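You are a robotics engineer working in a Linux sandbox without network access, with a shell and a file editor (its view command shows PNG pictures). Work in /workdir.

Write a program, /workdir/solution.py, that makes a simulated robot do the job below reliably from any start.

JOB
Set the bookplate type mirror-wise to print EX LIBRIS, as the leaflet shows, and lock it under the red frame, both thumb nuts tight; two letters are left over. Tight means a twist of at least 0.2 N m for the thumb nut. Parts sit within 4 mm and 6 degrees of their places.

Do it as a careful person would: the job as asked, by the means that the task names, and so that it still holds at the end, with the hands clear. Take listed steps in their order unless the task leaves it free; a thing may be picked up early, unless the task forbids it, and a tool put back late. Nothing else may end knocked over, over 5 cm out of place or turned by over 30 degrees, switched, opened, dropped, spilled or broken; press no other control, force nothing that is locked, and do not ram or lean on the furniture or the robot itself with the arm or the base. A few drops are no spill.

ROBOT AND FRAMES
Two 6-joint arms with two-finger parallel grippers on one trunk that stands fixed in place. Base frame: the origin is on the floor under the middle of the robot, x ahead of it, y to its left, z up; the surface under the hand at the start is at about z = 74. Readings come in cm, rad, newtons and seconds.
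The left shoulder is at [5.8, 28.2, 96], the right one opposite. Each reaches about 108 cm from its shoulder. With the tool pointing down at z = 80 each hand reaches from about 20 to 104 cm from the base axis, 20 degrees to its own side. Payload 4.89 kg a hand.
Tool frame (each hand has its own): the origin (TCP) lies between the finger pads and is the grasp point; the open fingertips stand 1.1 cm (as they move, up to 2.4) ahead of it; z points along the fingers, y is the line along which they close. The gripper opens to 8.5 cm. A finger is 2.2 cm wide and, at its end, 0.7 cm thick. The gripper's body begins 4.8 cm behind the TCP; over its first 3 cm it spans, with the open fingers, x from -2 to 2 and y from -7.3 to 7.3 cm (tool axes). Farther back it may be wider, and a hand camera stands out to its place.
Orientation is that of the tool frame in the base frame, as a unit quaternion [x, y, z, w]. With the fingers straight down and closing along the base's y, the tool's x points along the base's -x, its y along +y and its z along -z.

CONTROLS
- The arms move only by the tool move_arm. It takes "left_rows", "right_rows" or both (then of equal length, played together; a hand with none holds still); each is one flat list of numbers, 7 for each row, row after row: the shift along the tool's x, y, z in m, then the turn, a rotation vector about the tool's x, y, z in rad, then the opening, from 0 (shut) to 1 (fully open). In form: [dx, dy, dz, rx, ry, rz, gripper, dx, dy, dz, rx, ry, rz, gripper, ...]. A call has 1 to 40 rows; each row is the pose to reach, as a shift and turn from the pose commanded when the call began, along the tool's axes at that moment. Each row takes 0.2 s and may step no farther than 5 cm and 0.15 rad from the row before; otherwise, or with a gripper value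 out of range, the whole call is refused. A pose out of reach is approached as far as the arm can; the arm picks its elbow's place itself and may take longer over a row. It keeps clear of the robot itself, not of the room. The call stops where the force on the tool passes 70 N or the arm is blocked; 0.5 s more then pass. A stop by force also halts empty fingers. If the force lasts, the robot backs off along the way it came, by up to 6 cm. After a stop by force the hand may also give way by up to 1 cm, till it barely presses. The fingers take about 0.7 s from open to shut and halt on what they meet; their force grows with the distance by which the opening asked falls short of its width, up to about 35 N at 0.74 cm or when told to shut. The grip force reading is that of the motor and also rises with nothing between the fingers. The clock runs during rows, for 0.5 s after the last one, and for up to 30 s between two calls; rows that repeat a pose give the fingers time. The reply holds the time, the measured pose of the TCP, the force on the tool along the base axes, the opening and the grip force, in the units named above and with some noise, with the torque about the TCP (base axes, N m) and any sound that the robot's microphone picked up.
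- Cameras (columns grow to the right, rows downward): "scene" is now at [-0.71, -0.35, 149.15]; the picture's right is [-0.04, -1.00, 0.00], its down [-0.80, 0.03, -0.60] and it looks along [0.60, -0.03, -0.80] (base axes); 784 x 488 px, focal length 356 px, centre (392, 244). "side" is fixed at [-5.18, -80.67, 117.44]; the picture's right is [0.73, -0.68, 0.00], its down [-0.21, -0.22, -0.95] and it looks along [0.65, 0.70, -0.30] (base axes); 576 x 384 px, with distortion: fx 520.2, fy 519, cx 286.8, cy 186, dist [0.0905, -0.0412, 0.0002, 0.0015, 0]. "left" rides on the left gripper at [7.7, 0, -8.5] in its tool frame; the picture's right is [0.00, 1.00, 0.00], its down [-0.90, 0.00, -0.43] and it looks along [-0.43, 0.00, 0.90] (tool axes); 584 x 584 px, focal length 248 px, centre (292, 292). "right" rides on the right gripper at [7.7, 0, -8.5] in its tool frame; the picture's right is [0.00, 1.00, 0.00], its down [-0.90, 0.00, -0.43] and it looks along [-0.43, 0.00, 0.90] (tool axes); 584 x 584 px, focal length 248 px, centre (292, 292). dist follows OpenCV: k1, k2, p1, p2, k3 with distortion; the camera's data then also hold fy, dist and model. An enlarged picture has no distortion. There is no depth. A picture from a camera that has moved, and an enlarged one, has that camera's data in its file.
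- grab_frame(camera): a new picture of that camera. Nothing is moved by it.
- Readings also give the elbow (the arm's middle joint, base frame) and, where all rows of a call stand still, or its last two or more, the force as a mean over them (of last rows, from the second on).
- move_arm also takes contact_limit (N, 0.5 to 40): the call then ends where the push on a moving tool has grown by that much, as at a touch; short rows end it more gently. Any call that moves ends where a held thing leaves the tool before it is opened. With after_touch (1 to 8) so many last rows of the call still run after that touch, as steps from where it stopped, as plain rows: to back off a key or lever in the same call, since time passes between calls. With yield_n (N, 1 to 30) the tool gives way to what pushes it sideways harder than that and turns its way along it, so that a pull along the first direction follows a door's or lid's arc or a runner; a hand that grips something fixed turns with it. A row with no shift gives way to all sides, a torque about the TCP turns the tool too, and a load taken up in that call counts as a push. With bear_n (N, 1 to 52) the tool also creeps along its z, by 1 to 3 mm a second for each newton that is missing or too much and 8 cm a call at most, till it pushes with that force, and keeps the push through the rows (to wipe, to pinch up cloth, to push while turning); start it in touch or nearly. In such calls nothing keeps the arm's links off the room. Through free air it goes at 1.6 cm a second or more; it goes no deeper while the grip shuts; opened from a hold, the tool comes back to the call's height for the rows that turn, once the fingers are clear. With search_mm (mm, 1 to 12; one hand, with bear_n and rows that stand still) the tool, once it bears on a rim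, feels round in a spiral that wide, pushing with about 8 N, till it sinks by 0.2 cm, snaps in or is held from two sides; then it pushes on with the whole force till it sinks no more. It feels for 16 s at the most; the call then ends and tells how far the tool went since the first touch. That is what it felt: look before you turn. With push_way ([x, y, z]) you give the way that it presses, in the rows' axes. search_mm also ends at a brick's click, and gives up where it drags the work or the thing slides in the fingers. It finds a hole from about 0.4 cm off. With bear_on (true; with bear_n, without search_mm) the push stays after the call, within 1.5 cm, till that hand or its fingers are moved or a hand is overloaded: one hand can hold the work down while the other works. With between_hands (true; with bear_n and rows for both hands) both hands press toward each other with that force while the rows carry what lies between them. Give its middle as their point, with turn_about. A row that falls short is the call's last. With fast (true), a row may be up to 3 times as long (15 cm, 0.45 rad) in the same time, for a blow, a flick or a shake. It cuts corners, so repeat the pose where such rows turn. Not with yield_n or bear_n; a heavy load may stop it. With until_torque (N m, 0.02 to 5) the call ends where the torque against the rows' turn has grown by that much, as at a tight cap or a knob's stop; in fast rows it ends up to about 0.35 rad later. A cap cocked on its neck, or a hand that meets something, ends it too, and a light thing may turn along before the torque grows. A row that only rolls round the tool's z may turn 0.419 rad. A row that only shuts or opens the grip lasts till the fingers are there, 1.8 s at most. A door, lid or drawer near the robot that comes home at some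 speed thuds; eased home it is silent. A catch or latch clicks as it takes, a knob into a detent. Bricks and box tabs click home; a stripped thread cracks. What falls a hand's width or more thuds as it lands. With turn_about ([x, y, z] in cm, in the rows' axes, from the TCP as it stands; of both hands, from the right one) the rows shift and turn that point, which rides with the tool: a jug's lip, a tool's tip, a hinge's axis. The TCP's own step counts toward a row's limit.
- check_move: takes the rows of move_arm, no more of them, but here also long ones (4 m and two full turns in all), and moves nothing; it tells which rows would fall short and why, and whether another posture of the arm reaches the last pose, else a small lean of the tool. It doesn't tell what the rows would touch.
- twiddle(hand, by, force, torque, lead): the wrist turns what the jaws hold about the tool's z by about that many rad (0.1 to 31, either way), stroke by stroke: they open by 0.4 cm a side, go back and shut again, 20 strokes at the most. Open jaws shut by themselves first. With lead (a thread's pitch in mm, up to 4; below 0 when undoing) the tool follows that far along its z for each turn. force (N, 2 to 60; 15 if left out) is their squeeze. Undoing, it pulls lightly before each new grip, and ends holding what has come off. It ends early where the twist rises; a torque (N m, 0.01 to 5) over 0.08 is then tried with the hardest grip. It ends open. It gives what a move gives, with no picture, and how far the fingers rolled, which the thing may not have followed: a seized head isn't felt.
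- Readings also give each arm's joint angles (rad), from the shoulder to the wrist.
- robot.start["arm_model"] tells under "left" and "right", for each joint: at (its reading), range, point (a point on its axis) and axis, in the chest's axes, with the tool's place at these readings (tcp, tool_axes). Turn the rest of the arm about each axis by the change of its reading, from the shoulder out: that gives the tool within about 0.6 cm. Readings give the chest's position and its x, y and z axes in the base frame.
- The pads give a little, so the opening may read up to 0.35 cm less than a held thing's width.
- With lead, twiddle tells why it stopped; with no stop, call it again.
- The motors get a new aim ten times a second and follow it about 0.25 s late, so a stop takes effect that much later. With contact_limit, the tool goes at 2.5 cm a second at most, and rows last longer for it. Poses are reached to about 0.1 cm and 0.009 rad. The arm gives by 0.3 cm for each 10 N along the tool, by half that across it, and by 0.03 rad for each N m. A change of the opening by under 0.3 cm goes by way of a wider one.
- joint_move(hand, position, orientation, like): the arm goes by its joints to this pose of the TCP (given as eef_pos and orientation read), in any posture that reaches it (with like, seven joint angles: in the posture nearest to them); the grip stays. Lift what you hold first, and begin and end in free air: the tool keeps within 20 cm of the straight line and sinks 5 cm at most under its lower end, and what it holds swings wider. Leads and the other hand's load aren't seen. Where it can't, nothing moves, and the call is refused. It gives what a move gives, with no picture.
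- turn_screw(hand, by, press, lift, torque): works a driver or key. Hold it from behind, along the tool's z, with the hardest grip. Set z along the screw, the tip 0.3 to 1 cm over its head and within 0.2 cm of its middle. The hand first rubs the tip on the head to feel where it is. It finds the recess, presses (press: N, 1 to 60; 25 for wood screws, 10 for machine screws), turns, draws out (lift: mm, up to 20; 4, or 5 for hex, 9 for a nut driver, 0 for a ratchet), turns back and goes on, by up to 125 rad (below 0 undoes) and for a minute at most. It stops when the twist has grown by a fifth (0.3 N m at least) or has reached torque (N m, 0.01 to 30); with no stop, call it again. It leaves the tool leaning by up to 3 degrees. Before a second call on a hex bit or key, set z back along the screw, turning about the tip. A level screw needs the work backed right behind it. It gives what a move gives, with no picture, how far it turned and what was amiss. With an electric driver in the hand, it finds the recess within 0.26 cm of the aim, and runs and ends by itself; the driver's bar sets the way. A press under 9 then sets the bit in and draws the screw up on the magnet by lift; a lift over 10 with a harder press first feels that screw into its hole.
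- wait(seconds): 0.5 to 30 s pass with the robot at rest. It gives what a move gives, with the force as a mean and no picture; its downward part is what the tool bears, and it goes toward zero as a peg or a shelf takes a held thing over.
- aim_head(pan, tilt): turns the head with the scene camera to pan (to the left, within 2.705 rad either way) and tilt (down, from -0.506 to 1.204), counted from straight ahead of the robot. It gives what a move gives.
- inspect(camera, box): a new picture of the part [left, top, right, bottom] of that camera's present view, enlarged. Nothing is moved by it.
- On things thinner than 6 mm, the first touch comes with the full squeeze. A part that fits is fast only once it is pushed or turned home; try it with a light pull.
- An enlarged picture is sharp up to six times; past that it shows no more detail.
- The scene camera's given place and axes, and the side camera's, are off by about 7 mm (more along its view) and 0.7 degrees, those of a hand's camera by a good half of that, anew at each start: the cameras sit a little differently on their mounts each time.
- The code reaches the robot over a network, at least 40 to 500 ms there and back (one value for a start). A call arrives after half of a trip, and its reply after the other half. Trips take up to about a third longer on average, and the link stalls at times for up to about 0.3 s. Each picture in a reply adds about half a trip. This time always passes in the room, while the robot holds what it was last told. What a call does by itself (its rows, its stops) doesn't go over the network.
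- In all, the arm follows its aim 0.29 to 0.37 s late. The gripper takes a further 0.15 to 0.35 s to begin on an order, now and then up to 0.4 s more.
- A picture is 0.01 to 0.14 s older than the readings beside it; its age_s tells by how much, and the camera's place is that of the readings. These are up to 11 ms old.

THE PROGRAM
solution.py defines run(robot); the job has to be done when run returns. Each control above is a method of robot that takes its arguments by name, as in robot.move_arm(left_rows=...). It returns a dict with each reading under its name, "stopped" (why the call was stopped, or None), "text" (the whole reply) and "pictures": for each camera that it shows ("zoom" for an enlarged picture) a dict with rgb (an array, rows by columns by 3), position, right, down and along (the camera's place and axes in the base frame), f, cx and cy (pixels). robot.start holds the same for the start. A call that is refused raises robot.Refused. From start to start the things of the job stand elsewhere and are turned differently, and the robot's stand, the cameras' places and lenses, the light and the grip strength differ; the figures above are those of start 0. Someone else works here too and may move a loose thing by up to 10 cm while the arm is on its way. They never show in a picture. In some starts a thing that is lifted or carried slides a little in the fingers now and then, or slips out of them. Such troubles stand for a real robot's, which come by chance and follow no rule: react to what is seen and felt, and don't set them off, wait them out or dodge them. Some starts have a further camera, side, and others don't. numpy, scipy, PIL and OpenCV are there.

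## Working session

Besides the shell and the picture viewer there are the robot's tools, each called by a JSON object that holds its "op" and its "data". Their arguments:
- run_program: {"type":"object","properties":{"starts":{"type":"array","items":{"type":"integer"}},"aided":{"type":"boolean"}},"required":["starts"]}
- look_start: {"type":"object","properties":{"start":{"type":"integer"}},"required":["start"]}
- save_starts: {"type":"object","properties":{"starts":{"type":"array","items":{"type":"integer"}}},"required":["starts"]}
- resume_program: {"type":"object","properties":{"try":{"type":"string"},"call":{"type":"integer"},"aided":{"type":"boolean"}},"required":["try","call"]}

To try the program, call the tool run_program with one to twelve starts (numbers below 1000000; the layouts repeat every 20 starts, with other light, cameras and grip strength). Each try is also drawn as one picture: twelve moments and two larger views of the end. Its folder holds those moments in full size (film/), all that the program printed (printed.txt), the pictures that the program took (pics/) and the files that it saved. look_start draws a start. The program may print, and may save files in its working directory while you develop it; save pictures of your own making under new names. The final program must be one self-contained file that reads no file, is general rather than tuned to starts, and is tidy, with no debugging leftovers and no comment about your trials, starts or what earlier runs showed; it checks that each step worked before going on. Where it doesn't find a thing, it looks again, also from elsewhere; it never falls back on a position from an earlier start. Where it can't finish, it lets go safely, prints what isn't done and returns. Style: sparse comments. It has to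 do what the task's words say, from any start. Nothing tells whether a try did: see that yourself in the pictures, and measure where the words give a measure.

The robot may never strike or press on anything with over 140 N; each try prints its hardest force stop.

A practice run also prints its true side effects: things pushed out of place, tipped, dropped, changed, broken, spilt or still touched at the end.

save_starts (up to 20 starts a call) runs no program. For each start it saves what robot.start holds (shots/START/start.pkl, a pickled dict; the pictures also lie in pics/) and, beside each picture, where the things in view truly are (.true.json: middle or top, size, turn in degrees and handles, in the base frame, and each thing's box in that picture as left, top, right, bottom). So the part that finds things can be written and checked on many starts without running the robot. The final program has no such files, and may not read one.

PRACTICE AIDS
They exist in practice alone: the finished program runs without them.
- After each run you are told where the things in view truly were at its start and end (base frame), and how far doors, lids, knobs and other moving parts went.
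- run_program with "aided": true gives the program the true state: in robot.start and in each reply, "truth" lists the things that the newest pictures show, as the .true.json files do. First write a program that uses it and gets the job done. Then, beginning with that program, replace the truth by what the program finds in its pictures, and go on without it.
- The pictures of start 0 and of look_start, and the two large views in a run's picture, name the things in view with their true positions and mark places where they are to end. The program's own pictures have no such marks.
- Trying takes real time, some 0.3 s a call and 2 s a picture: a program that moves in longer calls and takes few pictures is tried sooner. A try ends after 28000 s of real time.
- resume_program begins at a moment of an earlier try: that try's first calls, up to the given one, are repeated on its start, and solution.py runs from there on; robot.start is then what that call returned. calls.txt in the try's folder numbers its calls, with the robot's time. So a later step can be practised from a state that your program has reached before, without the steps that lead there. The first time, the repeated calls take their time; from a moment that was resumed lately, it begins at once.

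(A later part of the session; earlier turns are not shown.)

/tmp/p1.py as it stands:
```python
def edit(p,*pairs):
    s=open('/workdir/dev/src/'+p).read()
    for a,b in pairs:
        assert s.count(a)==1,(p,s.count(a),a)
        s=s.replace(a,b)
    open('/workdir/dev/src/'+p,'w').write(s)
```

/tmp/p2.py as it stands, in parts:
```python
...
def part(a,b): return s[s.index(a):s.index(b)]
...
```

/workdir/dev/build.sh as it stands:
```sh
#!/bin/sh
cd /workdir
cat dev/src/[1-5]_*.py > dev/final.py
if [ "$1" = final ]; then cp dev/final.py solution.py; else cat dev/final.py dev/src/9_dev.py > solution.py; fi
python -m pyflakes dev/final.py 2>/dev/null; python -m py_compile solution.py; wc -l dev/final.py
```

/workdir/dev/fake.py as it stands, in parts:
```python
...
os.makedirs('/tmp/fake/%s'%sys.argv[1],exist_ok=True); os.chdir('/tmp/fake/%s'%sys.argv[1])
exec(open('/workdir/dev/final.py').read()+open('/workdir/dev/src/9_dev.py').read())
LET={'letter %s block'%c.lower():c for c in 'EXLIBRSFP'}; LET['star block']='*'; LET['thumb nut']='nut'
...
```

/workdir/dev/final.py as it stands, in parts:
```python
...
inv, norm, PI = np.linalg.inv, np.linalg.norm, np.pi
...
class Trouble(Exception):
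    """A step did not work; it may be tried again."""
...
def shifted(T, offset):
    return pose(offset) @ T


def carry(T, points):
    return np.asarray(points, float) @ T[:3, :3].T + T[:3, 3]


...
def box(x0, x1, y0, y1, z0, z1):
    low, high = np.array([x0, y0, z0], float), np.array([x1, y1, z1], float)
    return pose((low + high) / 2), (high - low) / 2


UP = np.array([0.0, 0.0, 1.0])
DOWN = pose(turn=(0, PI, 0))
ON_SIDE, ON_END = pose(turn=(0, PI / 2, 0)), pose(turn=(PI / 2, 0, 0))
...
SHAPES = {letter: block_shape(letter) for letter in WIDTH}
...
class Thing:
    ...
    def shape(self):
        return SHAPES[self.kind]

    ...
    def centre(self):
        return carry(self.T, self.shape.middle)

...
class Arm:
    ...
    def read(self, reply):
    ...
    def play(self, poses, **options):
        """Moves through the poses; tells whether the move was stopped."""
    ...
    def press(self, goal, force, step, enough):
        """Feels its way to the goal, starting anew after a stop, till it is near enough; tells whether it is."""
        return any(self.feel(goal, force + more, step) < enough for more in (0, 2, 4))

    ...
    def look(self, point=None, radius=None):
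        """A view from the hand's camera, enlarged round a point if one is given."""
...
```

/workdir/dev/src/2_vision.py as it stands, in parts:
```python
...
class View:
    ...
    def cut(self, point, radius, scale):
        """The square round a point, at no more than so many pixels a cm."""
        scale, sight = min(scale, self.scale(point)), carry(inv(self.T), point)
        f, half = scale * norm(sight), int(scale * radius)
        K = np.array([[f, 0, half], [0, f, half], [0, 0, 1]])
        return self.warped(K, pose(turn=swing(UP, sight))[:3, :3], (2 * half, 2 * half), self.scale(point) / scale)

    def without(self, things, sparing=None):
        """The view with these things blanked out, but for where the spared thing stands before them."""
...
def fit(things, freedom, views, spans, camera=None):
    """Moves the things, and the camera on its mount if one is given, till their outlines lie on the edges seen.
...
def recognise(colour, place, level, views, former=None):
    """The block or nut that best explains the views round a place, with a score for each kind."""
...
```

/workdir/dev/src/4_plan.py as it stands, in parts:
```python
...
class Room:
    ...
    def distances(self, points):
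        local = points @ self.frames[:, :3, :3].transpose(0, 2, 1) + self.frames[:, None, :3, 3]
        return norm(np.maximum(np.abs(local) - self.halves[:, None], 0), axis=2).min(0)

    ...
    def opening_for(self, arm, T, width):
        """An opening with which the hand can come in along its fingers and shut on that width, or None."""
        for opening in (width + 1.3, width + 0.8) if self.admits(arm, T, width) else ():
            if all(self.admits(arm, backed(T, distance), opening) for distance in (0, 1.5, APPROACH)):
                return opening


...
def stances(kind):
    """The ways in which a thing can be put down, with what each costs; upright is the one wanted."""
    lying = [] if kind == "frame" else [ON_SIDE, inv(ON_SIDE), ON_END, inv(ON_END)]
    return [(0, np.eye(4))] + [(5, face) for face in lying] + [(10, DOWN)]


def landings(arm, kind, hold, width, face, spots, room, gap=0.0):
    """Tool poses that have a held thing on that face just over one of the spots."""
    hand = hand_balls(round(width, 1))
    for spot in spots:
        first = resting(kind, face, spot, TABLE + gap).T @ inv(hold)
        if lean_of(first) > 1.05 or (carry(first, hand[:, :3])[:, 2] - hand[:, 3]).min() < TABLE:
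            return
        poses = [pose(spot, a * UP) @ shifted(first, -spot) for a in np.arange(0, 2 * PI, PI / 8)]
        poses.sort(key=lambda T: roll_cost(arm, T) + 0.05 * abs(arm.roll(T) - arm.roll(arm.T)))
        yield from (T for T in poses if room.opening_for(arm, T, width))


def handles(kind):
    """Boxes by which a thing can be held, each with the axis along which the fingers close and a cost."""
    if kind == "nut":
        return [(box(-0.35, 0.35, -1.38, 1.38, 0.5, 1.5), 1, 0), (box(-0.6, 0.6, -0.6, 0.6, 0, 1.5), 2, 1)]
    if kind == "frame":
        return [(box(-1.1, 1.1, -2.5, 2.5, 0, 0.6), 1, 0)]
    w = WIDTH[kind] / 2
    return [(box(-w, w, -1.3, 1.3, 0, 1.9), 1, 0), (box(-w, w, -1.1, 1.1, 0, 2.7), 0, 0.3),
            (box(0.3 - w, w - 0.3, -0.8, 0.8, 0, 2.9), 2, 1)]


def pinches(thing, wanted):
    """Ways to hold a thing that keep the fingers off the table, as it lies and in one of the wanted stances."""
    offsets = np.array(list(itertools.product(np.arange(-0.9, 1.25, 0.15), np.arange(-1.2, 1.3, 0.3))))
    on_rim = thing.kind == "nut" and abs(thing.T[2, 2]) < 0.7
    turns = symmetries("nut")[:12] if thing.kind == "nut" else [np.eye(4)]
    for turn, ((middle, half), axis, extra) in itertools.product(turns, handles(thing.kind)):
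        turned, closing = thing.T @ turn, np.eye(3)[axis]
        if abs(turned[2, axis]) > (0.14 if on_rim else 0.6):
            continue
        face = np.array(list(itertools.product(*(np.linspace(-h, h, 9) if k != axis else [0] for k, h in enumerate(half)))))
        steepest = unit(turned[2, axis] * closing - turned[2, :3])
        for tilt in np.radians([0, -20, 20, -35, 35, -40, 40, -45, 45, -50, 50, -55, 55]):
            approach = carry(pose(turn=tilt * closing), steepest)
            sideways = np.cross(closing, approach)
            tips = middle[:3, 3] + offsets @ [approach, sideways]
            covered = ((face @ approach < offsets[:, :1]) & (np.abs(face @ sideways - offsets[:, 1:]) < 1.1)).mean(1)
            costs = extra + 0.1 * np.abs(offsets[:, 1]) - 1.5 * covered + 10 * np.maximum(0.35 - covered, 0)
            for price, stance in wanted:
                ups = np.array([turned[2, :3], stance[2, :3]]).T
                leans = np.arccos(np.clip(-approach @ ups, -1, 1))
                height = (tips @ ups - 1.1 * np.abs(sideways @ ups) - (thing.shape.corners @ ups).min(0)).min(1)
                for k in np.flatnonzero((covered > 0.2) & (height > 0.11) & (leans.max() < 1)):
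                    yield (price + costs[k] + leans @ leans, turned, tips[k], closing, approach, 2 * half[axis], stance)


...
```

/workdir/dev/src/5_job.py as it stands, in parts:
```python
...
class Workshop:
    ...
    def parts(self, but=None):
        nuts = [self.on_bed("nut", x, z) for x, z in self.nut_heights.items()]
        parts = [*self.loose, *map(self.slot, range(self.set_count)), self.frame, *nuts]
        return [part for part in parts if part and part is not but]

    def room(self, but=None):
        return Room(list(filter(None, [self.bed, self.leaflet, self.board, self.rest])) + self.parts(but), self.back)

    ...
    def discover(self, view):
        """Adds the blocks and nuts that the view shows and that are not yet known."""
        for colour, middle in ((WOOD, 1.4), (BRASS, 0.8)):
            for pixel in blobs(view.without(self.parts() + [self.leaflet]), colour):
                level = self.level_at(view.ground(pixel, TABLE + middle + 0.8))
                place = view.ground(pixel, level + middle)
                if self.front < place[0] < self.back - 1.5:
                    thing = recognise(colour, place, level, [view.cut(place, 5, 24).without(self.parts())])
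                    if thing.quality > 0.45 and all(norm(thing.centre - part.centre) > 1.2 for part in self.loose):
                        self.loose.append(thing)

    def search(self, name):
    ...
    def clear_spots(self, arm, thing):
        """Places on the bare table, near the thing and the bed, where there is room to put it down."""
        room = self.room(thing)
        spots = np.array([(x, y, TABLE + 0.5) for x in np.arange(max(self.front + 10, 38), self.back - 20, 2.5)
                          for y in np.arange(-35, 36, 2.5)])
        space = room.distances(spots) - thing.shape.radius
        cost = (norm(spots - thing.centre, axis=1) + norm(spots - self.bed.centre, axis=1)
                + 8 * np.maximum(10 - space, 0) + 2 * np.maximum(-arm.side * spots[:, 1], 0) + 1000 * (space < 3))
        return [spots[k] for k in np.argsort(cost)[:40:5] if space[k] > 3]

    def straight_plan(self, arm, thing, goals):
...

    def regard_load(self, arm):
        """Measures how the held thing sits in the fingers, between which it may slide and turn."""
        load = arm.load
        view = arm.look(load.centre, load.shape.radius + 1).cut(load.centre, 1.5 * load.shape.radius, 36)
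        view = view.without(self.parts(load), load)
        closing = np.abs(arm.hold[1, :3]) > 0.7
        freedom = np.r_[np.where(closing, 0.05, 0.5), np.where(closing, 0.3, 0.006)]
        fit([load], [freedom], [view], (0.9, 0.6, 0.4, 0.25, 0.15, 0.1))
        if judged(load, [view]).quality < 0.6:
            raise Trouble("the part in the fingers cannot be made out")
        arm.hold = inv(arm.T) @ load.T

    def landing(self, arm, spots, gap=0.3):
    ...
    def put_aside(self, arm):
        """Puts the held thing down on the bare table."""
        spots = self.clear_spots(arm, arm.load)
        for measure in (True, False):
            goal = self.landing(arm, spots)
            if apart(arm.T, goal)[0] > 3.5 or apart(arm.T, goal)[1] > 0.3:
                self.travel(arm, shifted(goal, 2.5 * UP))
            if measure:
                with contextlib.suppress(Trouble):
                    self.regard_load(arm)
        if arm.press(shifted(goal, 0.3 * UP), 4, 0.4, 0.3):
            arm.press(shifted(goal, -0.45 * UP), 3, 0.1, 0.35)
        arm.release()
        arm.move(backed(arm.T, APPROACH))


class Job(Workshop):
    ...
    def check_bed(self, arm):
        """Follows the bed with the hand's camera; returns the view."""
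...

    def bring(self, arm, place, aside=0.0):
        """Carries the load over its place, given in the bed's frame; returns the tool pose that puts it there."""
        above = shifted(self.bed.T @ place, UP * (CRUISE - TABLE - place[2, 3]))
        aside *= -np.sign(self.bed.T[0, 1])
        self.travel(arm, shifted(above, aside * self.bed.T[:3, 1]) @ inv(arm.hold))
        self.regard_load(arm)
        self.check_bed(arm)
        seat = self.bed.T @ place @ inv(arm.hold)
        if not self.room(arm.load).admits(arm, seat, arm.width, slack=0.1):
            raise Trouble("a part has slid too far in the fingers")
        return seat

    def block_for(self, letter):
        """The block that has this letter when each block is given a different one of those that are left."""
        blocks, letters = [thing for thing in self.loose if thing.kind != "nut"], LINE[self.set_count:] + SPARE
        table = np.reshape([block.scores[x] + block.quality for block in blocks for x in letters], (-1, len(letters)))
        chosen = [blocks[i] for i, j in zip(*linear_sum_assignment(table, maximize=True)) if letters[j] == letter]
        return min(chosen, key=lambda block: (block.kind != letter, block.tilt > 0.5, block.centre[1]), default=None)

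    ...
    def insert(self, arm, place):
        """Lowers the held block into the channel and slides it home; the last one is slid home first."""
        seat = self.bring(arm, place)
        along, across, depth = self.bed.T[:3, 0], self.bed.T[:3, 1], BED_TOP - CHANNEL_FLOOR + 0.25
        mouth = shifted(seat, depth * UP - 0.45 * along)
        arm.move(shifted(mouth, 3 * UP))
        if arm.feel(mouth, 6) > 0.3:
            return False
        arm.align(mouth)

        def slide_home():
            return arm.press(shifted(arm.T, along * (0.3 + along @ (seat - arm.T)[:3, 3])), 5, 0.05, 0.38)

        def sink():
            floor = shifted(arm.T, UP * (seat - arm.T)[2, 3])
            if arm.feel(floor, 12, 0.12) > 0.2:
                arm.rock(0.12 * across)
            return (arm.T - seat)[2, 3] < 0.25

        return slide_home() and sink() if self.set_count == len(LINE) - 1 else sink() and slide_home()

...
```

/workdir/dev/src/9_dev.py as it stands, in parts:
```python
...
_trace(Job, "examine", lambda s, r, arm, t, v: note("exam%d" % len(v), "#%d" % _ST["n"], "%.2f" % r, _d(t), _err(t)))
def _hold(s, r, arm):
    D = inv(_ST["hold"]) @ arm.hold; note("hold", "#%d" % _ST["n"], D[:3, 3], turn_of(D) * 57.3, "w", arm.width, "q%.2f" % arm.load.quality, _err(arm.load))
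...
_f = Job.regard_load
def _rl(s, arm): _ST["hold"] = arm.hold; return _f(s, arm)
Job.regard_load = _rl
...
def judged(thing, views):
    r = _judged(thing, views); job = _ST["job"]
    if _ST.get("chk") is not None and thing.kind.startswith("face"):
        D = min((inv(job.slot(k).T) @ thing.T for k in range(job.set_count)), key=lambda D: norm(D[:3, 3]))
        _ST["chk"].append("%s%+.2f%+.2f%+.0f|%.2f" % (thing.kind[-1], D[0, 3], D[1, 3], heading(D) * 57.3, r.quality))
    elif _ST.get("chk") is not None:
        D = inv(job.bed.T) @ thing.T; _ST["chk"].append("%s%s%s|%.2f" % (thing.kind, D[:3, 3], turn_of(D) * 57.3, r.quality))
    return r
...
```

View /workdir/runs/010_start66/film.png

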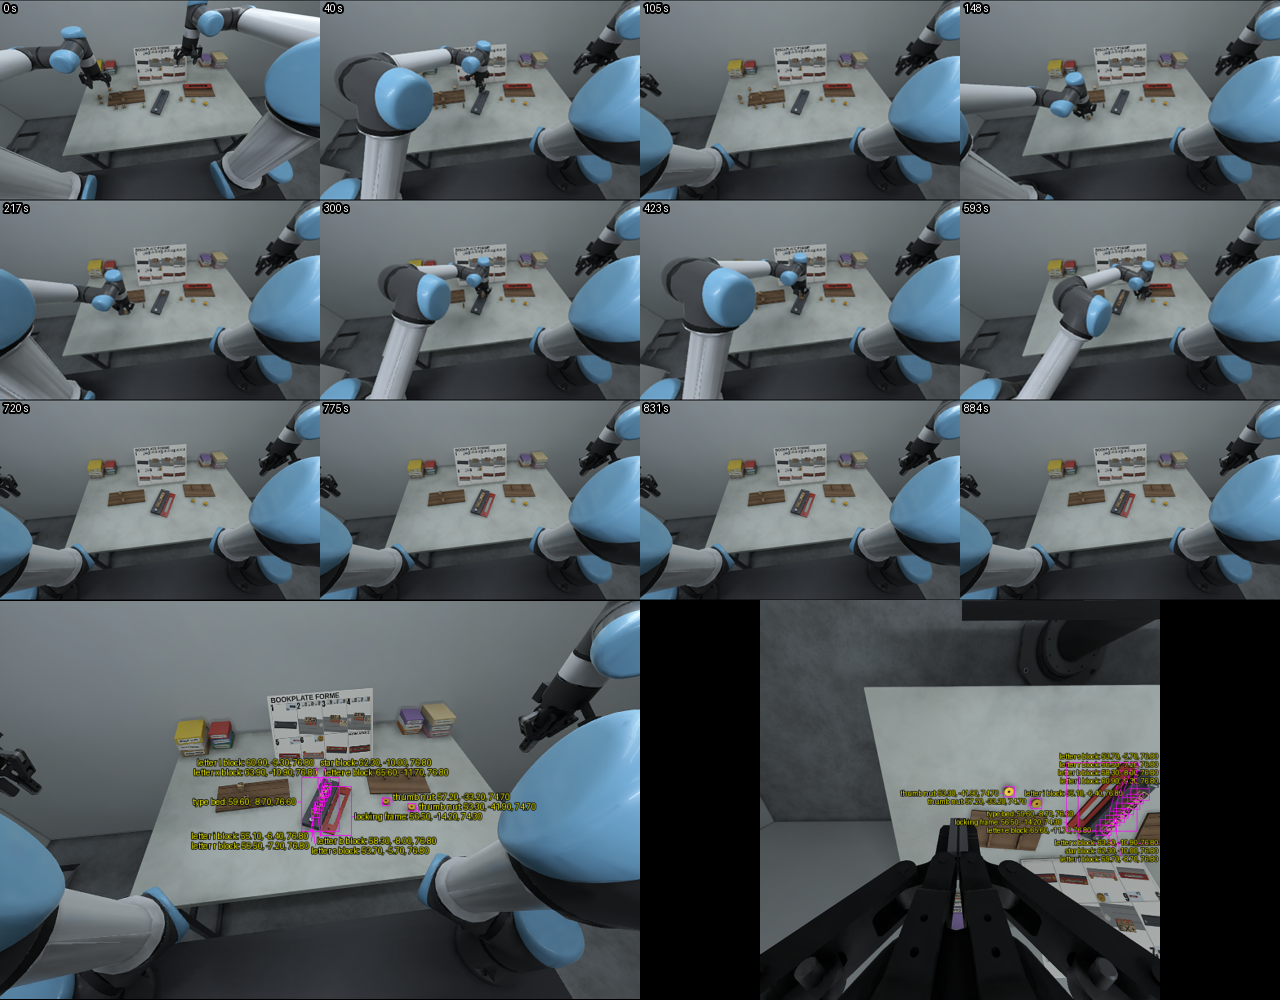

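```bash
cd /workdir; sed -n 60,118p runs/010_start71/dev.txt | cut -c1-170 | grep -v "align\|found\|survey"; echo; sed -n 66,78p runs/010_start70/dev.txt | cut -c1-170; echo; sed -n 20,58p runs/010_start73/dev.txt | cut -c1-150
```

```text
 310   check_bed #147 bed[-0.02  0.02 -0.  ][-0.    0.    0.02]|0.85
 315   feel6 short 0.14 [0.   0.03 0.14] F [-0.7, 0.6, -0.1] 
 322   feel12 short 0.24 [-0.03  0.05  0.24] F [-1.2, 0.9, 5.3] 
 326   rock [58.58  5.89 78.76] [-0.5, 0.5, 4.5]
 329   feel5 short 0.47 [0.06 0.46 0.03] F [0.3, 0.6, 2.6] stop
 331   feel7 short 0.47 [0.06 0.46 0.03] F [0.8, 1.4, 4.3] stop
 333   feel9 short 0.45 [0.07 0.44 0.04] F [-0.1, 1.3, 1.9] stop
 336   hold #160 [-0.06  0.    0.06] [-0.05  0.09  0.06] w 2.58 q0.94 | true star b err[0.08 0.25 0.35] tilt1 yaw77.0
 336   check_bed #161 bed[-0.01 -0.01  0.  ][-0.  0. -0.]|0.84
 336  TROUBLE a part has slid too far in the fingers
 336  > put_aside #161 l
 342   hold #164 [ 0.22  0.02 -0.18] [-0.06 -0.64  0.04] w 2.58 q0.83 | true star b err[-0.03  0.13  0.14] tilt1 yaw135.0
 345   feel4 short 0.12 [0.13 0.08 0.12] F [-0.5, 0.2, -0.1] 
 347   feel3 short 0.34 [0.05 0.07 0.33] F [0.1, 0.0, 0.8] stop
 355  > set_block #176
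 370   exam1 #179 0.94 *@[38.08 12.51 75.44] tilt0 yaw135.2 q0.94 | true star b err[-0.02  0.01  0.04] tilt0 yaw135.0
 370   > pick #179 l *@[38.08 12.51 75.44] tilt0 yaw135.2 q0.94  
 375    exam2 #182 0.93 *@[38.07 12.49 75.41] tilt0 yaw135.4 q0.95 | true star b err[-0.03 -0.01  0.01] tilt0 yaw135.0
 379    feel6 short -0.01 [ 0.05 -0.1  -0.01] F [0.7, 0.3, 1.4] 
 391   hold #191 [-0.24  0.04  0.28] [-0.11 -1.84  0.03] w 2.58 q0.94 | true star b err[0.12 0.21 0.24] tilt0 yaw77.0
 391   check_bed #192 bed[-0.02 -0.    0.  ][-0.  0. -0.]|0.85
 391  TROUBLE a part has slid too far in the fingers
 391  > put_aside #192 l
 398   hold #195 [ 0.13  0.   -0.14] [ 0.   -0.01  0.01] w 2.58 q0.81 | true star b err[-0.1   0.1   0.07] tilt2 yaw135.0
 400   feel4 short 0.04 [0.03 0.05 0.04] F [0.4, -0.5, -1.1] 
 403   feel3 short 0.26 [-0.07  0.01  0.26] F [-0.1, -0.4, 0.5] stop
 411  > set_block #207
 424   exam1 #210 0.93 *@[37.95 12.47 75.44] tilt0 yaw134.6 q0.93 | true star b err[-0.05  0.07  0.04] tilt0 yaw135.0
 424   > pick #210 l *@[37.95 12.47 75.44] tilt0 yaw134.6 q0.93  
 431    exam2 #214 0.93 *@[37.96 12.48 75.47] tilt0 yaw134.7 q0.94 | true star b err[-0.04  0.08  0.07] tilt0 yaw135.0
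 435    feel6 short -0.05 [ 0.08 -0.21 -0.05] F [0.4, 0.5, 0.9] 
 446   hold #222 [-0.01  0.02  0.14] [-0.05 -1.98  0.03] w 2.58 q0.95 | true star b err[0.07 0.19 0.17] tilt0 yaw77.0
 446   check_bed #223 bed[-0.01 -0.02 -0.  ][-0.    0.   -0.02]|0.83
 450   feel6 short 1.96 [ 0.05 -0.22  1.95] F [-0.7, -0.1, 0.4] stop
 452   hold #227 [-0.2   0.03  0.18] [-0.08  0.84  0.03] w 2.58 q0.95 | true star b err[0.16 0.34 0.3 ] tilt2 yaw76.0
 452   check_bed #228 bed[-0.    0.03  0.  ][0.   0.   0.02]|0.83
 452  TROUBLE a part has slid too far in the fingers
 452  > put_aside #228 l
 459   hold #231 [ 0.26  0.01 -0.2 ] [-0.02 -1.02  0.01] w 2.58 q0.83 | true star b err[-0.03  0.11  0.17] tilt1 yaw135.0
 461   feel4 short -0.08 [-0.14 -0.02 -0.07] F [0.2, 0.1, 0.0] 
 463   feel3 short 0.31 [-0.02 -0.02  0.31] F [-1.2, -0.3, 0.9] stop
 471  > set_block #243
 484   exam1 #245 0.94 *@[38.02 12.4  75.44] tilt0 yaw134.4 q0.94 | true star b err[0.02 0.   0.04] tilt0 yaw135.0
 484   > pick #245 l *@[38.02 12.4  75.44] tilt0 yaw134.4 q0.94  
 489    exam2 #248 0.94 *@[38.02 12.41 75.47] tilt0 yaw134.7 q0.95 | true star b err[0.02 0.01 0.07] tilt0 yaw135.0
 493    feel6 short 0.04 [ 0.18 -0.09  0.04] F [-0.5, -0.5, 0.4] 
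 501   hold #253 [-0.15  0.02 -0.09] [-0.07 -0.77  0.04] w 2.61 q0.95 | true star b err[0.05 0.22 0.18] tilt0 yaw76.0
 501   check_bed #254 bed[ 0.01 -0.01 -0.  ][-0.   -0.   -0.02]|0.84
 505   feel6 short 0.11 [-0.06 -0.04  0.11] F [-0.7, -0.8, 0.0] 

 371  found bed(61,-15,0|0.84) frame(65,-43,0|0.92) board(61,16,0|0.76) rest(63,-43,0|0.71) I(91,39,89|0.84) P(65,21,0|0.84) R(45,38,0|0.88) S(49,-20,0|0.80) F(58,19,0|0.
 371  > set_block #166
 387   exam1 #168 0.92 L@[74.64 17.81 75.44] tilt0 yaw63.0 q0.92 | true l bloc err[ 0.04 -0.09  0.04] tilt0 yaw63.0
 387   > pick #168 l L@[74.64 17.81 75.44] tilt0 yaw63.0 q0.92  
 394    exam2 #172 0.90 L@[74.64 17.8  75.48] tilt0 yaw62.8 q0.90 | true l bloc err[ 0.04 -0.1   0.08] tilt0 yaw63.0
 399    feel6 short -0.05 [-0.04 -0.01 -0.05] F [0.1, 1.2, 0.1] 
 405    align [ 0.02 -0.02  0.04] 0.27
 415  TROUBLE the part in the fingers cannot be made out
 415  > put_aside #181 l
 422   hold #184 [ 0.06 -0.   -0.76] [-0.01 -0.55  0.01] w 2.6 q0.90 | true l bloc err[ 0.01 -0.03  0.02] tilt1 yaw-45.0
 424   feel4 short -0.10 [ 0.09 -0.17 -0.09] F [0.4, 0.1, 1.0] 
 427   feel3 short 0.14 [-0.04  0.    0.15] F [-0.5, 0.2, 1.1] stop
 430   > survey #188

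 168   exam1 #71 0.85 X@[57.61 15.91 75.43] tilt0 yaw96.8 q0.85 | true x bloc err[0.01 0.11 0.03] tilt0 yaw-83.0
 168   > pick #71 l X@[57.61 15.91 75.43] tilt0 yaw96.8 q0.85  
 175    exam2 #75 0.84 X@[57.6  15.9  75.39] tilt0 yaw96.9 q0.88 | true x bloc err[-0.    0.1  -0.01] tilt0 yaw-83.0
 181    feel6 short -0.09 [-0.07 -0.12 -0.09] F [-0.1, -0.7, 0.2] 
 183    align [ 0.01 -0.01  0.  ] 0.17
 188   hold #81 [-0.07 -0.03  0.04] [ 0.07 -0.   -0.  ] w 2.58 q0.95 | true x bloc err[0.04 0.11 0.  ] tilt0 yaw-96.0
 188   check_bed #82 bed[-0.    0.03 -0.  ][-0.   -0.    0.02]|0.82
 193   feel6 short 0.02 [-0.01 -0.07  0.02] F [0.2, -0.9, 0.1] 
 198   align [-0.02  0.05 -0.  ] 0.35
 201   feel12 short -0.03 [ 0.03 -0.09 -0.03] F [-1.7, 0.7, 1.7] 
 204   feel5 short 0.41 [0.05 0.41 0.03] F [-1.0, 0.4, -0.3] stop
 206   feel7 short 0.43 [0.05 0.43 0.01] F [0.4, 2.6, -1.5] stop
 209   feel9 short 0.40 [0.05 0.4  0.03] F [0.1, 1.8, 0.0] stop
 211   hold #94 [-0.05 -0.02  0.09] [ 0.06 -0.2  -0.  ] w 2.58 q0.95 | true x bloc err[-0.01  0.16  0.11] tilt0 yaw-96.0
 211   check_bed #95 bed[-0.   -0.01 -0.  ][ 0.   -0.   -0.03]|0.75
 216   feel6 short 0.08 [-0.01  0.06  0.08] F [-0.2, 0.0, -0.4] 
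 221   align [-0.03  0.06 -0.05] 0.21
 224   feel12 short 0.09 [ 0.02 -0.02  0.09] F [0.2, 0.0, 0.1] 
 226   feel5 short 0.46 [0.03 0.46 0.04] F [1.4, 1.1, 0.4] stop
 229   feel7 short 0.41 [0.06 0.41 0.04] F [1.4, 1.8, 0.6] stop
 231   feel9 short 0.42 [ 0.07  0.42 -0.02] F [0.1, 1.8, 1.0] stop
 234   hold #107 [-0.01  0.01  0.02] [-0.02  0.2  -0.02] w 2.58 q0.95 | true x bloc err[-0.01  0.18  0.12] tilt0 yaw-96.0
 234   check_bed #108 bed[-0.  0.  0.][ 0.   -0.    0.04]|0.71
 238   feel6 short -0.09 [-0.17 -0.06 -0.08] F [-0.4, 0.2, -0.6] 
 244   align [-0.04  0.06 -0.03] 0.39
 246   feel12 short 0.08 [0.06 0.02 0.08] F [0.1, 0.4, 1.6] 
 249   feel5 short 0.49 [-0.    0.49 -0.01] F [-0.3, 1.6, -0.9] stop
 252   feel7 short 0.50 [ 0.05  0.5  -0.02] F [0.5, 2.1, -0.2] stop
 254   feel9 short 0.48 [ 0.05  0.48 -0.02] F [0.5, 2.0, 0.2] stop
 256   hold #120 [ 0.07 -0.01 -0.09] [ 0.03 -0.47 -0.01] w 2.58 q0.95 | true x bloc err[-0.02  0.18 -0.  ] tilt0 yaw-96.0
 256   check_bed #121 bed[-0.   -0.01 -0.  ][ 0.   -0.   -0.01]|0.73
 261   feel6 short 0.08 [0.02 0.07 0.08] F [0.4, 0.5, -0.7] 
 262   align [-0.03 -0.   -0.1 ] 0.19
 265   feel12 short 0.00 [ 0.01 -0.11  0.  ] F [-0.9, 0.9, 0.7] 
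 268   feel5 short 0.42 [0.02 0.42 0.01] F [-0.6, 1.7, -0.7] stop
 270   feel7 short 0.42 [0.06 0.41 0.02] F [-0.1, 2.6, -0.2] stop
 273   feel9 short 0.39 [0.06 0.38 0.01] F [0.3, 10.9, 2.3] 
 273  TROUBLE the block X does not go into the channel
 273  > put_aside #128 l
```

```bash
cd /workdir; grep -h " hold " runs/010*/dev.txt runs/009*/dev.txt | python -c "
import sys,re,numpy as np
np.set_printoptions(suppress=True,precision=2,linewidth=200)
for l in sys.stdin:
    a=[np.array(x.split(),float) for x in re.findall(r'\[(.*?)\]',l)]
    if len(a)>2 and (np.abs(a[0]).max()>.3 or np.abs(a[2]).max()>.25 or np.abs(a[1]).max()>4): print(l.strip()[:170])
" | head -70
```

```text
360     hold #164 [-0.02  0.25  0.04] [ 4.08 -0.    0.03] w 1.52 q0.71 | true star b err[-0.05  0.05  0.  ] tilt1 yaw67.0
625   hold #296 [-0.06 -0.   -0.53] [0.02 0.99 0.01] w 2.6 q0.93 | true r bloc err[-0.05 -0.03  0.01] tilt2 yaw-102.0
791   hold #379 [ 0.1   0.08 -0.48] [ 0.04 -1.    0.05] w 5.01 q0.96 | true lockin err[ 0.07 -0.02  0.07] tilt1 yaw78.0
1076     hold #447 [ 0.13  0.06 -0.13] [-0.07 -7.07  0.04] w 2.61 q0.84 | true thumb  err[-0.11 -0.08 -0.15] tilt1 yaw-89.0
517     hold #263 [ 0.    0.22 -0.03] [ 4.71  0.02 -0.03] w 1.98 q0.79 | true r bloc err[-0.17 -0.03 -0.02] tilt1 yaw90.0
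564     hold #286 [-0.02  0.24  0.02] [ 4.3   0.08 -0.  ] w 2.01 q0.82 | true r bloc err[-0.04  0.01  0.  ] tilt2 yaw89.0
608     hold #307 [-0.01  0.27 -0.04] [ 5.16 -0.02 -0.03] w 1.98 q0.85 | true r bloc err[-0.16 -0.03 -0.01] tilt1 yaw90.0
655     hold #330 [-0.02  0.13 -0.03] [ 5.09 -0.01 -0.  ] w 1.99 q0.73 | true r bloc err[-0.16 -0.03  0.02] tilt2 yaw90.0
760   hold #382 [-0.04 -0.   -0.43] [-0.02  2.34  0.04] w 2.59 q0.90 | true r bloc err[0.01 0.14 0.17] tilt3 yaw-87.0
881     hold #442 [-0.01  0.24 -0.05] [ 6.02 -0.01  0.01] w 1.8 q0.79 | true s bloc err[-0.05  0.03  0.06] tilt4 yaw90.0
209   hold #82 [-0.04 -0.01 -0.41] [ 0.07 -0.21 -0.02] w 2.62 q0.92 | true x bloc err[0.02 0.04 0.03] tilt0 yaw-89.0
842   hold #377 [ 0.03  0.   -0.41] [-0.01  0.51 -0.  ] w 2.62 q0.90 | true thumb  err[ 0.19 -0.01 -0.14] tilt1 yaw-22.0
218     hold #105 [-0.18  0.    0.06] [-0.07  6.01  0.04] w 2.59 q0.97 | true x bloc err[ 0.09  0.03 -0.03] tilt91 yaw133.0
479     hold #251 [-0.22 -0.01 -0.11] [ 0.01  4.18 -0.01] w 2.62 q0.96 | true i bloc err[-0.04 -0.07  0.2 ] tilt91 yaw-128.0
517     hold #273 [-0.62  0.    0.57] [ 0.06 29.01  0.03] w 2.58 q0.92 | true i bloc err[ 0.39 -0.14 -0.47] tilt90 yaw94.0
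555     hold #294 [-0.48  0.05  0.66] [ 0.17 28.83 -0.11] w 2.62 q0.90 | true i bloc err[ 0.54 -0.17 -0.66] tilt90 yaw65.0
592     hold #315 [ 0.02  0.01 -0.16] [-0.27 -7.85 -0.01] w 2.64 q0.65 | true i bloc err[-0.09  0.07 -0.22] tilt90 yaw-68.0
422   hold #184 [ 0.06 -0.   -0.76] [-0.01 -0.55  0.01] w 2.6 q0.90 | true l bloc err[ 0.01 -0.03  0.02] tilt1 yaw-45.0
336   hold #160 [-0.06  0.    0.06] [-0.05  0.09  0.06] w 2.58 q0.94 | true star b err[0.08 0.25 0.35] tilt1 yaw77.0
452   hold #227 [-0.2   0.03  0.18] [-0.08  0.84  0.03] w 2.58 q0.95 | true star b err[0.16 0.34 0.3 ] tilt2 yaw76.0
540     hold #271 [-0.06  0.02  0.17] [ 2.03 -0.12 -0.02] w 1.93 q0.85 | true b bloc err[-0.06 -0.02  0.27] tilt3 yaw89.0
178   hold #72 [-0.06  0.02 -0.41] [-0.02  1.64 -0.02] w 2.61 q0.95 | true x bloc err[0.   0.05 0.1 ] tilt2 yaw90.0
197   hold #83 [-0.05 -0.02 -0.52] [0.04 0.57 0.  ] w 2.07 q0.95 | true x bloc err[-0.02  0.07  0.12] tilt1 yaw90.0
247     hold #111 [0.25 0.01 0.12] [ -0.05 -10.93   0.03] w 2.6 q0.94 | true star b err[ 0.12 -0.1  -0.13] tilt91 yaw113.0
475   hold #222 [-0.1   0.   -0.35] [-0.01  0.67  0.01] w 2.61 q0.93 | true b bloc err[-0.03 -0.01  0.08] tilt1 yaw-90.0
573   hold #274 [-0.04  0.03 -0.35] [-0.06  0.39 -0.  ] w 2.59 q0.94 | true i bloc err[-0.01  0.01  0.09] tilt1 yaw-90.0
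351   hold #181 [ 0.04 -0.   -0.44] [ 0.01  0.03 -0.01] w 2.59 q0.85 | true i bloc err[-0.   -0.05 -0.  ] tilt1 yaw-44.0
152   hold #54 [-0.   -0.05 -0.38] [0.11 1.8  0.03] w 2.62 q0.95 | true e bloc err[-0.04 -0.08  0.03] tilt2 yaw2.0
514     hold #232 [-0.06  0.05  0.07] [-0.02 -0.88 -0.07] w 2.6 q0.67 | true i bloc err[-0.09  0.08 -0.33] tilt87 yaw108.0
544     hold #248 [-0.24  0.02 -0.1 ] [ 0.06 -4.03  0.08] w 2.62 q0.89 | true i bloc err[ 0.22 -0.22 -0.81] tilt90 yaw157.0
573     hold #263 [-0.32  0.05 -0.34] [ 0.04 -7.56 -0.05] w 2.6 q0.91 | true i bloc err[ 0.45 -0.38 -1.02] tilt90 yaw149.0
603     hold #278 [ 0.04 -0.06  0.23] [ 0.18  1.32 -0.15] w 2.6 q0.78 | true i bloc err[-0.03 -0.04 -0.43] tilt90 yaw-24.0
631     hold #293 [-0.43  0.03 -0.05] [0.15 1.85 0.03] w 2.62 q0.90 | true i bloc err[ 0.28 -0.18 -0.83] tilt90 yaw-132.0
660     hold #308 [-0.36 -0.   -0.22] [-0.2  -4.44  0.17] w 2.61 q0.91 | true i bloc err[ 0.27 -0.22 -0.91] tilt90 yaw-141.0
688     hold #323 [-0.2  -0.01 -0.13] [-0.11 -3.53 -0.18] w 2.61 q0.88 | true i bloc err[ 0.16 -0.23 -0.82] tilt90 yaw174.0
718     hold #338 [-0.28  0.01 -0.27] [ 0.13 -4.05  0.04] w 2.6 q0.88 | true i bloc err[ 0.27 -0.33 -0.87] tilt90 yaw-17.0
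746     hold #353 [-0.27 -0.02 -0.12] [-0.06 -2.32 -0.26] w 2.6 q0.87 | true i bloc err[ 0.17 -0.28 -0.79] tilt90 yaw-66.0
774     hold #368 [-0.2  -0.07  0.13] [0.13 5.29 0.24] w 2.58 q0.77 | true i bloc err[ 0.09 -0.19 -0.73] tilt90 yaw-110.0
972     hold #512 [ 0.18 -0.03 -0.33] [ 0.15  0.77 -0.11] w 2.61 q0.86 | true e bloc err[ 0.14 -0.13 -0.17] tilt1 yaw-46.0
978     hold #384 [-0.06  0.02 -0.09] [-0.03 -7.96  0.03] w 2.58 q0.84 | true thumb  err[-0.01 -0.12 -0.21] tilt3 yaw-90.0
620     hold #255 [-0.41  0.    0.27] [-0.05 14.72 -0.05] w 2.59 q0.88 | true i bloc err[ 0.21 -0.09 -0.09] tilt90 yaw-90.0
719     hold #302 [ 0.    0.02 -0.04] [-0.01  6.86  0.  ] w 2.61 q0.94 | true i bloc err[ 0.15 -0.08  0.04] tilt1 yaw-22.0
370     hold #155 [-0.18  0.01 -0.01] [-0.03  4.3   0.01] w 2.59 q0.96 | true x bloc err[-0.07  0.08  0.05] tilt1 yaw134.0
454     hold #192 [-0.22 -0.   -0.06] [-0.01  4.57 -0.  ] w 2.62 q0.96 | true x bloc err[-0.07 -0.01  0.06] tilt0 yaw135.0
499     hold #213 [-0.13  0.   -0.1 ] [ 0.02  4.29 -0.  ] w 2.62 q0.95 | true x bloc err[-0.11  0.02 -0.  ] tilt2 yaw135.0
647   hold #292 [ 0.07  0.02 -0.58] [-0.01 -0.3  -0.03] w 2.6 q0.83 | true l bloc err[ 0.03 -0.04  0.01] tilt1 yaw-45.0
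490     hold #245 [0.01 0.01 0.04] [ 0.46 -0.89 -0.34] w 2.59 q0.87 | true i bloc err[ 0.09  0.05 -0.5 ] tilt90 yaw-120.0
515     hold #261 [-0.17  0.01 -0.  ] [ 0.27 -0.01 -0.16] w 2.61 q0.86 | true i bloc err[ 0.15 -0.   -0.59] tilt90 yaw-91.0
544     hold #278 [-0.2  -0.   -0.27] [ 0.21 -0.53  0.04] w 2.59 q0.83 | true i bloc err[ 0.34  0.02 -0.89] tilt90 yaw-120.0
571     hold #294 [-0.2   0.04 -0.2 ] [ 0.33  0.14 -0.32] w 2.65 q0.83 | true i bloc err[ 0.27  0.12 -0.86] tilt90 yaw-145.0
317   hold #149 [-0.01  0.01 -0.38] [-0.02  0.88 -0.02] w 2.6 q0.96 | true l bloc err[-0.02  0.01 -0.02] tilt1 yaw-147.0
```

```bash
cd /workdir; export OMP_NUM_THREADS=1 OPENBLAS_NUM_THREADS=1; python - <<'E'
exec(open('/tmp/p1.py').read())
edit('5_job.py',
# G
("""                if self.front < place[0] < self.back - 1.5:
                    thing = recognise(colour, place, level, [view.cut(place, 5, 24).without(self.parts())])
                    if thing.quality > 0.45 and all(norm(thing.centre - part.centre) > 1.2 for part in self.loose):
                        self.loose.append(thing)
""","""                if self.front < place[0] < self.back:
                    thing = recognise(colour, place, level, [view.cut(place, 5, 24).without(self.parts())])
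                    new = all(norm(thing.centre - part.centre) > 1.2 for part in self.loose)
                    if new and thing.quality > 0.45 and thing.centre[0] < self.back - 2:
                        self.loose.append(thing)
"""),
("""        table = np.reshape([block.scores[x] + block.quality for block in blocks for x in letters], (-1, len(letters)))
""","""        table = np.reshape([block.scores[x] + block.quality - 0.3 * (block.tilt > 0.5)
                            for block in blocks for x in letters], (-1, len(letters)))
"""),
# B
("""        space = room.distances(spots) - thing.shape.radius
        cost = (norm(spots - thing.centre, axis=1) + norm(spots - self.bed.centre, axis=1)
                + 8 * np.maximum(10 - space, 0) + 2 * np.maximum(-arm.side * spots[:, 1], 0) + 1000 * (space < 3))
        return [spots[k] for k in np.argsort(cost)[:40:5] if space[k] > 3]
""","""        space = room.distances(spots)
        cost = (norm(spots - thing.centre, axis=1) + norm(spots - self.bed.centre, axis=1) + 1000 * (space < 5)
                + 8 * np.maximum(thing.shape.radius + 10 - space, 0) + 2 * np.maximum(-arm.side * spots[:, 1], 0))
        return [spots[k] for k in np.argsort(cost)[:40:5] if space[k] > 5]
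"""),
# D
('''    def regard_load(self, arm):
        """Measures how the held thing sits in the fingers, between which it may slide and turn."""
        load = arm.load
        view = arm.look(load.centre, load.shape.radius + 1).cut(load.centre, 1.5 * load.shape.radius, 36)
        view = view.without(self.parts(load), load)
        closing = np.abs(arm.hold[1, :3]) > 0.7
        freedom = np.r_[np.where(closing, 0.05, 0.5), np.where(closing, 0.3, 0.006)]
        fit([load], [freedom], [view], (0.9, 0.6, 0.4, 0.25, 0.15, 0.1))
        if judged(load, [view]).quality < 0.6:
            raise Trouble("the part in the fingers cannot be made out")
        arm.hold = inv(arm.T) @ load.T
''','''    def regard_load(self, arm, play):
        """Measures how the held thing sits in the fingers: it may turn, sag, and be off sideways by about the play."""
        load = arm.load
        view = arm.look(load.centre, load.shape.radius + 1.3).cut(load.centre, 1.3 * load.shape.radius + 1, 36)
        view = view.without(self.parts(load), load)
        closing = np.abs(arm.hold[1, :3]) > 0.7
        freedom = np.r_[np.where(closing, 0.05, (play, play, 0.5)), np.where(closing, 0.3, 0.006)]
        guesses = [Thing(load.kind, shifted(load.T, -sag * UP)) for sag in (0, 0.5, 1)]
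        for guess in guesses:
            fit([guess], [freedom], [view], (0.9, 0.6, 0.4, 0.25, 0.15, 0.1))
        best = max(guesses, key=lambda guess: judged(guess, [view]).quality - 0.03 * norm(guess.centre - load.centre))
        if best.quality < 0.6:
            raise Trouble("the part in the fingers cannot be made out")
        load.T, load.quality, arm.hold = best.T, best.quality, inv(arm.T) @ best.T
'''),
("                    self.regard_load(arm)\n        if arm.press","                    self.regard_load(arm, play=0.5)\n        if arm.press"),
("""    def bring(self, arm, place, aside=0.0):
        \"\"\"Carries the load over its place, given in the bed's frame; returns the tool pose that puts it there.\"\"\"
""","""    def bring(self, arm, place, aside):
        \"\"\"Carries the load to beside its place, where it shows well; returns the tool pose that puts it in place.\"\"\"
"""),
("        self.regard_load(arm)\n        self.check_bed(arm)","        self.regard_load(arm, play=0.06 if arm.load.kind != \"frame\" else 0.3)\n        self.check_bed(arm)"),
("arm.width, slack=0.1):\n            raise Trouble(\"a part has slid","arm.width, slack=0.25):\n            raise Trouble(\"a part has slid"),
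("        seat = self.bring(arm, place)\n","        seat = self.bring(arm, place, aside=4.5)\n"),
# E
("""            return arm.press(shifted(arm.T, along * (0.3 + along @ (seat - arm.T)[:3, 3])), 5, 0.05, 0.38)
""","""            arm.press(shifted(arm.T, along * (0.3 + along @ (seat - arm.T)[:3, 3])), 5, 0.05, 0.38)
            return along @ (seat - arm.T)[:3, 3] < 0.27
"""),
)
edit('4_plan.py',
("""        yield from (T for T in poses if room.opening_for(arm, T, width))
""","""        outline = carry(hold, SHAPES[kind].points[::3])
        yield from (T for T in poses if room.distances(carry(T, outline)).min() > 2 and room.opening_for(arm, T, width))
"""),
("""        return [(box(-1.1, 1.1, -2.5, 2.5, 0, 0.6), 1, 0)]
""","""        return [(box(x - 1.1, x + 1.1, *span, 0, 0.6), 1, cost + 0.15 * abs(x)) for x in (0, -3, 3, -6, 6)
                for span, cost in (((-2.5, 2.5), 0), ((1.1, 2.5), 0.6), ((-2.5, -1.1), 0.6))]
"""),
("(0.14 if on_rim else 0.6)","(0.14 if on_rim else 0.82 if thing.kind == \"frame\" else 0.6)"),
("""    lying = [] if kind == "frame" else [ON_SIDE, inv(ON_SIDE), ON_END, inv(ON_END)]
    return [(0, np.eye(4))] + [(5, face) for face in lying] + [(10, DOWN)]
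""","""    others = [(5, face) for face in (ON_SIDE, inv(ON_SIDE), ON_END, inv(ON_END))] + [(10, DOWN)]
    return [(0, np.eye(4))] + others * (kind != "frame")
"""))
edit('9_dev.py',
("def _hold(s, r, arm):","def _hold(s, r, arm):"),
("def _rl(s, arm): _ST[\"hold\"] = arm.hold; return _f(s, arm)","def _rl(s, arm, **k): _ST[\"hold\"] = arm.hold; return _f(s, arm, **k)"))
E
dev/build.sh; cat dev/fake.py
```

```text
1581 dev/final.py
import sys,os,json,glob,pickle,time
os.makedirs('/tmp/fake/%s'%sys.argv[1],exist_ok=True); os.chdir('/tmp/fake/%s'%sys.argv[1])
exec(open('/workdir/dev/final.py').read()+open('/workdir/dev/src/9_dev.py').read())
LET={'letter %s block'%c.lower():c for c in 'EXLIBRSFP'}; LET['star block']='*'; LET['thumb nut']='nut'
COL=np.array([(160,160,160),(150,122,88),(35,35,37),(200,160,50),(150,40,36),(95,68,50),(60,62,70),(200,200,200),(170,170,170)],np.uint8)
class Fake:
    class Refused(Exception): pass
    def __init__(s,seed):
        lay=seed%20; rng=s.rng=np.random.default_rng(seed); S=pickle.load(open(f'/workdir/shots/{lay}/start.pkl','rb')); T={}
        for f in sorted(glob.glob(f'/workdir/shots/{lay}/pics/*.true.json')):
            j=json.load(open(f))
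            for t in (j if isinstance(j,list) else j['things']): T[(t['name'],tuple(np.round(t['centre'],0)))]=t
        s.scene=S['pictures']['scene']; c=Camera(); table_map(c,[s.scene],3); lf=find_leaflet(view_of(c,s.scene)); s.th=[lf]; s.small=[]
        for t in T.values():
            p=np.array(t['centre']); R=spin(np.radians(t['yaw']))
            if t['name'] in LET:
                if t['tilt']>60 or rng.random()<float(os.environ.get('LIE',0)) and p[2]<75.6 and LET[t['name']] not in 'FP':
                    R=spin(rng.uniform(0,7))@([ON_SIDE,inv(ON_SIDE),ON_END,inv(ON_END),DOWN][rng.integers(5)])
                    s.small.append(resting(LET[t['name']],R,p,TABLE))
                else: s.small.append(resting(LET[t['name']],R,p,round((t['foot_top_z'][0]-74)/.8)*.8+74))
            elif t['name']=='type bed': s.bed=Thing('bed',shifted(R,[*p[:2],74]))
            elif t['name']=='type board': s.th.append(Thing('board',shifted(R,[*p[:2],74])))
            elif t['name']=='locking frame':
                if R[0,1]<0: R=R@spin(PI)
                s.frame=Thing('frame',shifted(R,[*p[:2],76])); s.th.append(Thing('rest',s.frame.T@pose((0,-3,-2))))
        s.th.append(s.bed); s.small.append(s.frame)
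        have=''.join(t.kind for t in s.small if len(t.kind)==1)
        for l in WIDTH:
            if have.count(l)<(2 if l=='I' else 1): s.small.append(resting(l,spin(1),np.array([44,30+rng.uniform(0,9)]),TABLE))
        if sum(t.kind=='nut' for t in s.small)<2: s.small.append(resting('nut',spin(1),np.array([44,-25]),TABLE))
        s.T={h:pose(S[h+'_eef_pos'],(0,PI,0)) for h in('left','right')}; s.w={h:8.5 for h in s.T}; s.held={h:None for h in s.T}; s.t=0; s.start=s.reply()
    def reply(s,**k):
        r=dict(stopped=None,t=s.t,text='',pictures={}); r['right_joint angles']=[0]
        for h in s.T: r.update({h+'_eef_pos':s.T[h][:3,3].copy(),h+'_orientation':Rotation.from_matrix(s.T[h][:3,:3]).as_quat(),h+'_grip_width':s.w[h],h+'_force':[0,0,0]})
        r.update(k); return r
    def move_arm(s,left_rows=None,right_rows=None,**k):
        h='left' if left_rows else 'right'; rows=np.reshape(left_rows or right_rows,(-1,7)); prev=np.zeros(7); s.t+=.2*len(rows)+.8
        for r in rows:
            if norm(r[:3]-prev[:3])>.05 or norm(r[3:6]-prev[3:6])>.15: raise s.Refused('step %s'%(r-prev))
            prev=r
        s.T[h]=s.T[h]@pose(r[:3]*100,r[3:6]); g=r[6]*8.5
        if s.held[h]:
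            t,H=s.held[h]; t.T=s.T[h]@H
            if g>s.w[h]:
                s.held[h]=None; s.w[h]=g; q=carry(inv(s.bed.T),t.centre)
                if len(t.kind)==1 and abs(q[0])<8 and abs(q[1])<1: t.T=shifted(t.T,-.3*_ST['job'].bed.T[:3,0])
                elif t.kind=='frame': t.T[2,3]=77.3
                elif t.bottom<75: t.T=resting(t.kind,t.T,t.centre,74).T
        elif g==0:
            tip=carry(s.T[h],(0,0,1.8)); t=min(s.small,key=lambda t:norm(t.centre-tip))
            s.w[h]=0
            if norm(t.centre-tip)<2.5: s.held[h]=(t,inv(s.T[h])@t.T); s.w[h]=np.ptp(carry(s.held[h][1],t.shape.corners)[:,1])
        else: s.w[h]=g
        return s.reply()
    def twiddle(s,hand,**k):
        t=min(s.small,key=lambda t:norm(t.centre-carry(s.T[hand],(0,0,2)))); t.T[2,3]=77.9; s.t+=160
        room=Room([s.th[0]],200); a=Arm(s,hand)
        if not all(room.distances(b[:,:3]).__gt__(b[:,3]-.8).all() for b in (a.balls(s.T[hand]@spin(x),3.9) for x in np.arange(0,6.3,.3))): print('TWIDDLE NEAR LEAFLET')
        return s.reply(stopped='torque')
    def grab_frame(s,camera): return s.shot(camera,None)
    def inspect(s,camera,box): return s.shot(camera,box)
    def shot(s,cam,b):
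        if cam=='scene': p=dict(s.scene); W,H=784,488
        else:
            A=EYE_AXES@s.T[cam][:3,:3].T; p=dict(position=carry(s.T[cam],EYE),right=A[0],down=A[1],along=A[2],f=248,cx=292,cy=292); W=H=584
        if b is not None:
            z=min(W/(b[2]-b[0]),H/(b[3]-b[1])); p.update(f=p['f']*z,cx=(p['cx']-b[0])*z,cy=(p['cy']-b[1])*z); W,H=int((b[2]-b[0])*z),int((b[3]-b[1])*z)
        v=View(Camera(),mount_of(p),lens(p),np.ones((4,4,3),np.float32),None); lab=np.zeros((H*2,W*2),np.uint8)
        for t in s.th+sorted(s.small,key=lambda t:-norm(t.centre-v.T[:3,3]) if t.kind!='frame' or t.bottom>77.6 else -1e3):
            if carry(inv(v.T)@t.T,t.shape.corners)[:,2].min()>.6 or t.kind=='bed': draw(t,v,lab,zoom=2)
        p['rgb']=cv2.resize(COL[lab],(W,H),interpolation=cv2.INTER_AREA)
        return s.reply(pictures={cam if b is None else 'zoom':p})
print('seed',sys.argv[1]); run(Fake(int(sys.argv[1])))
```

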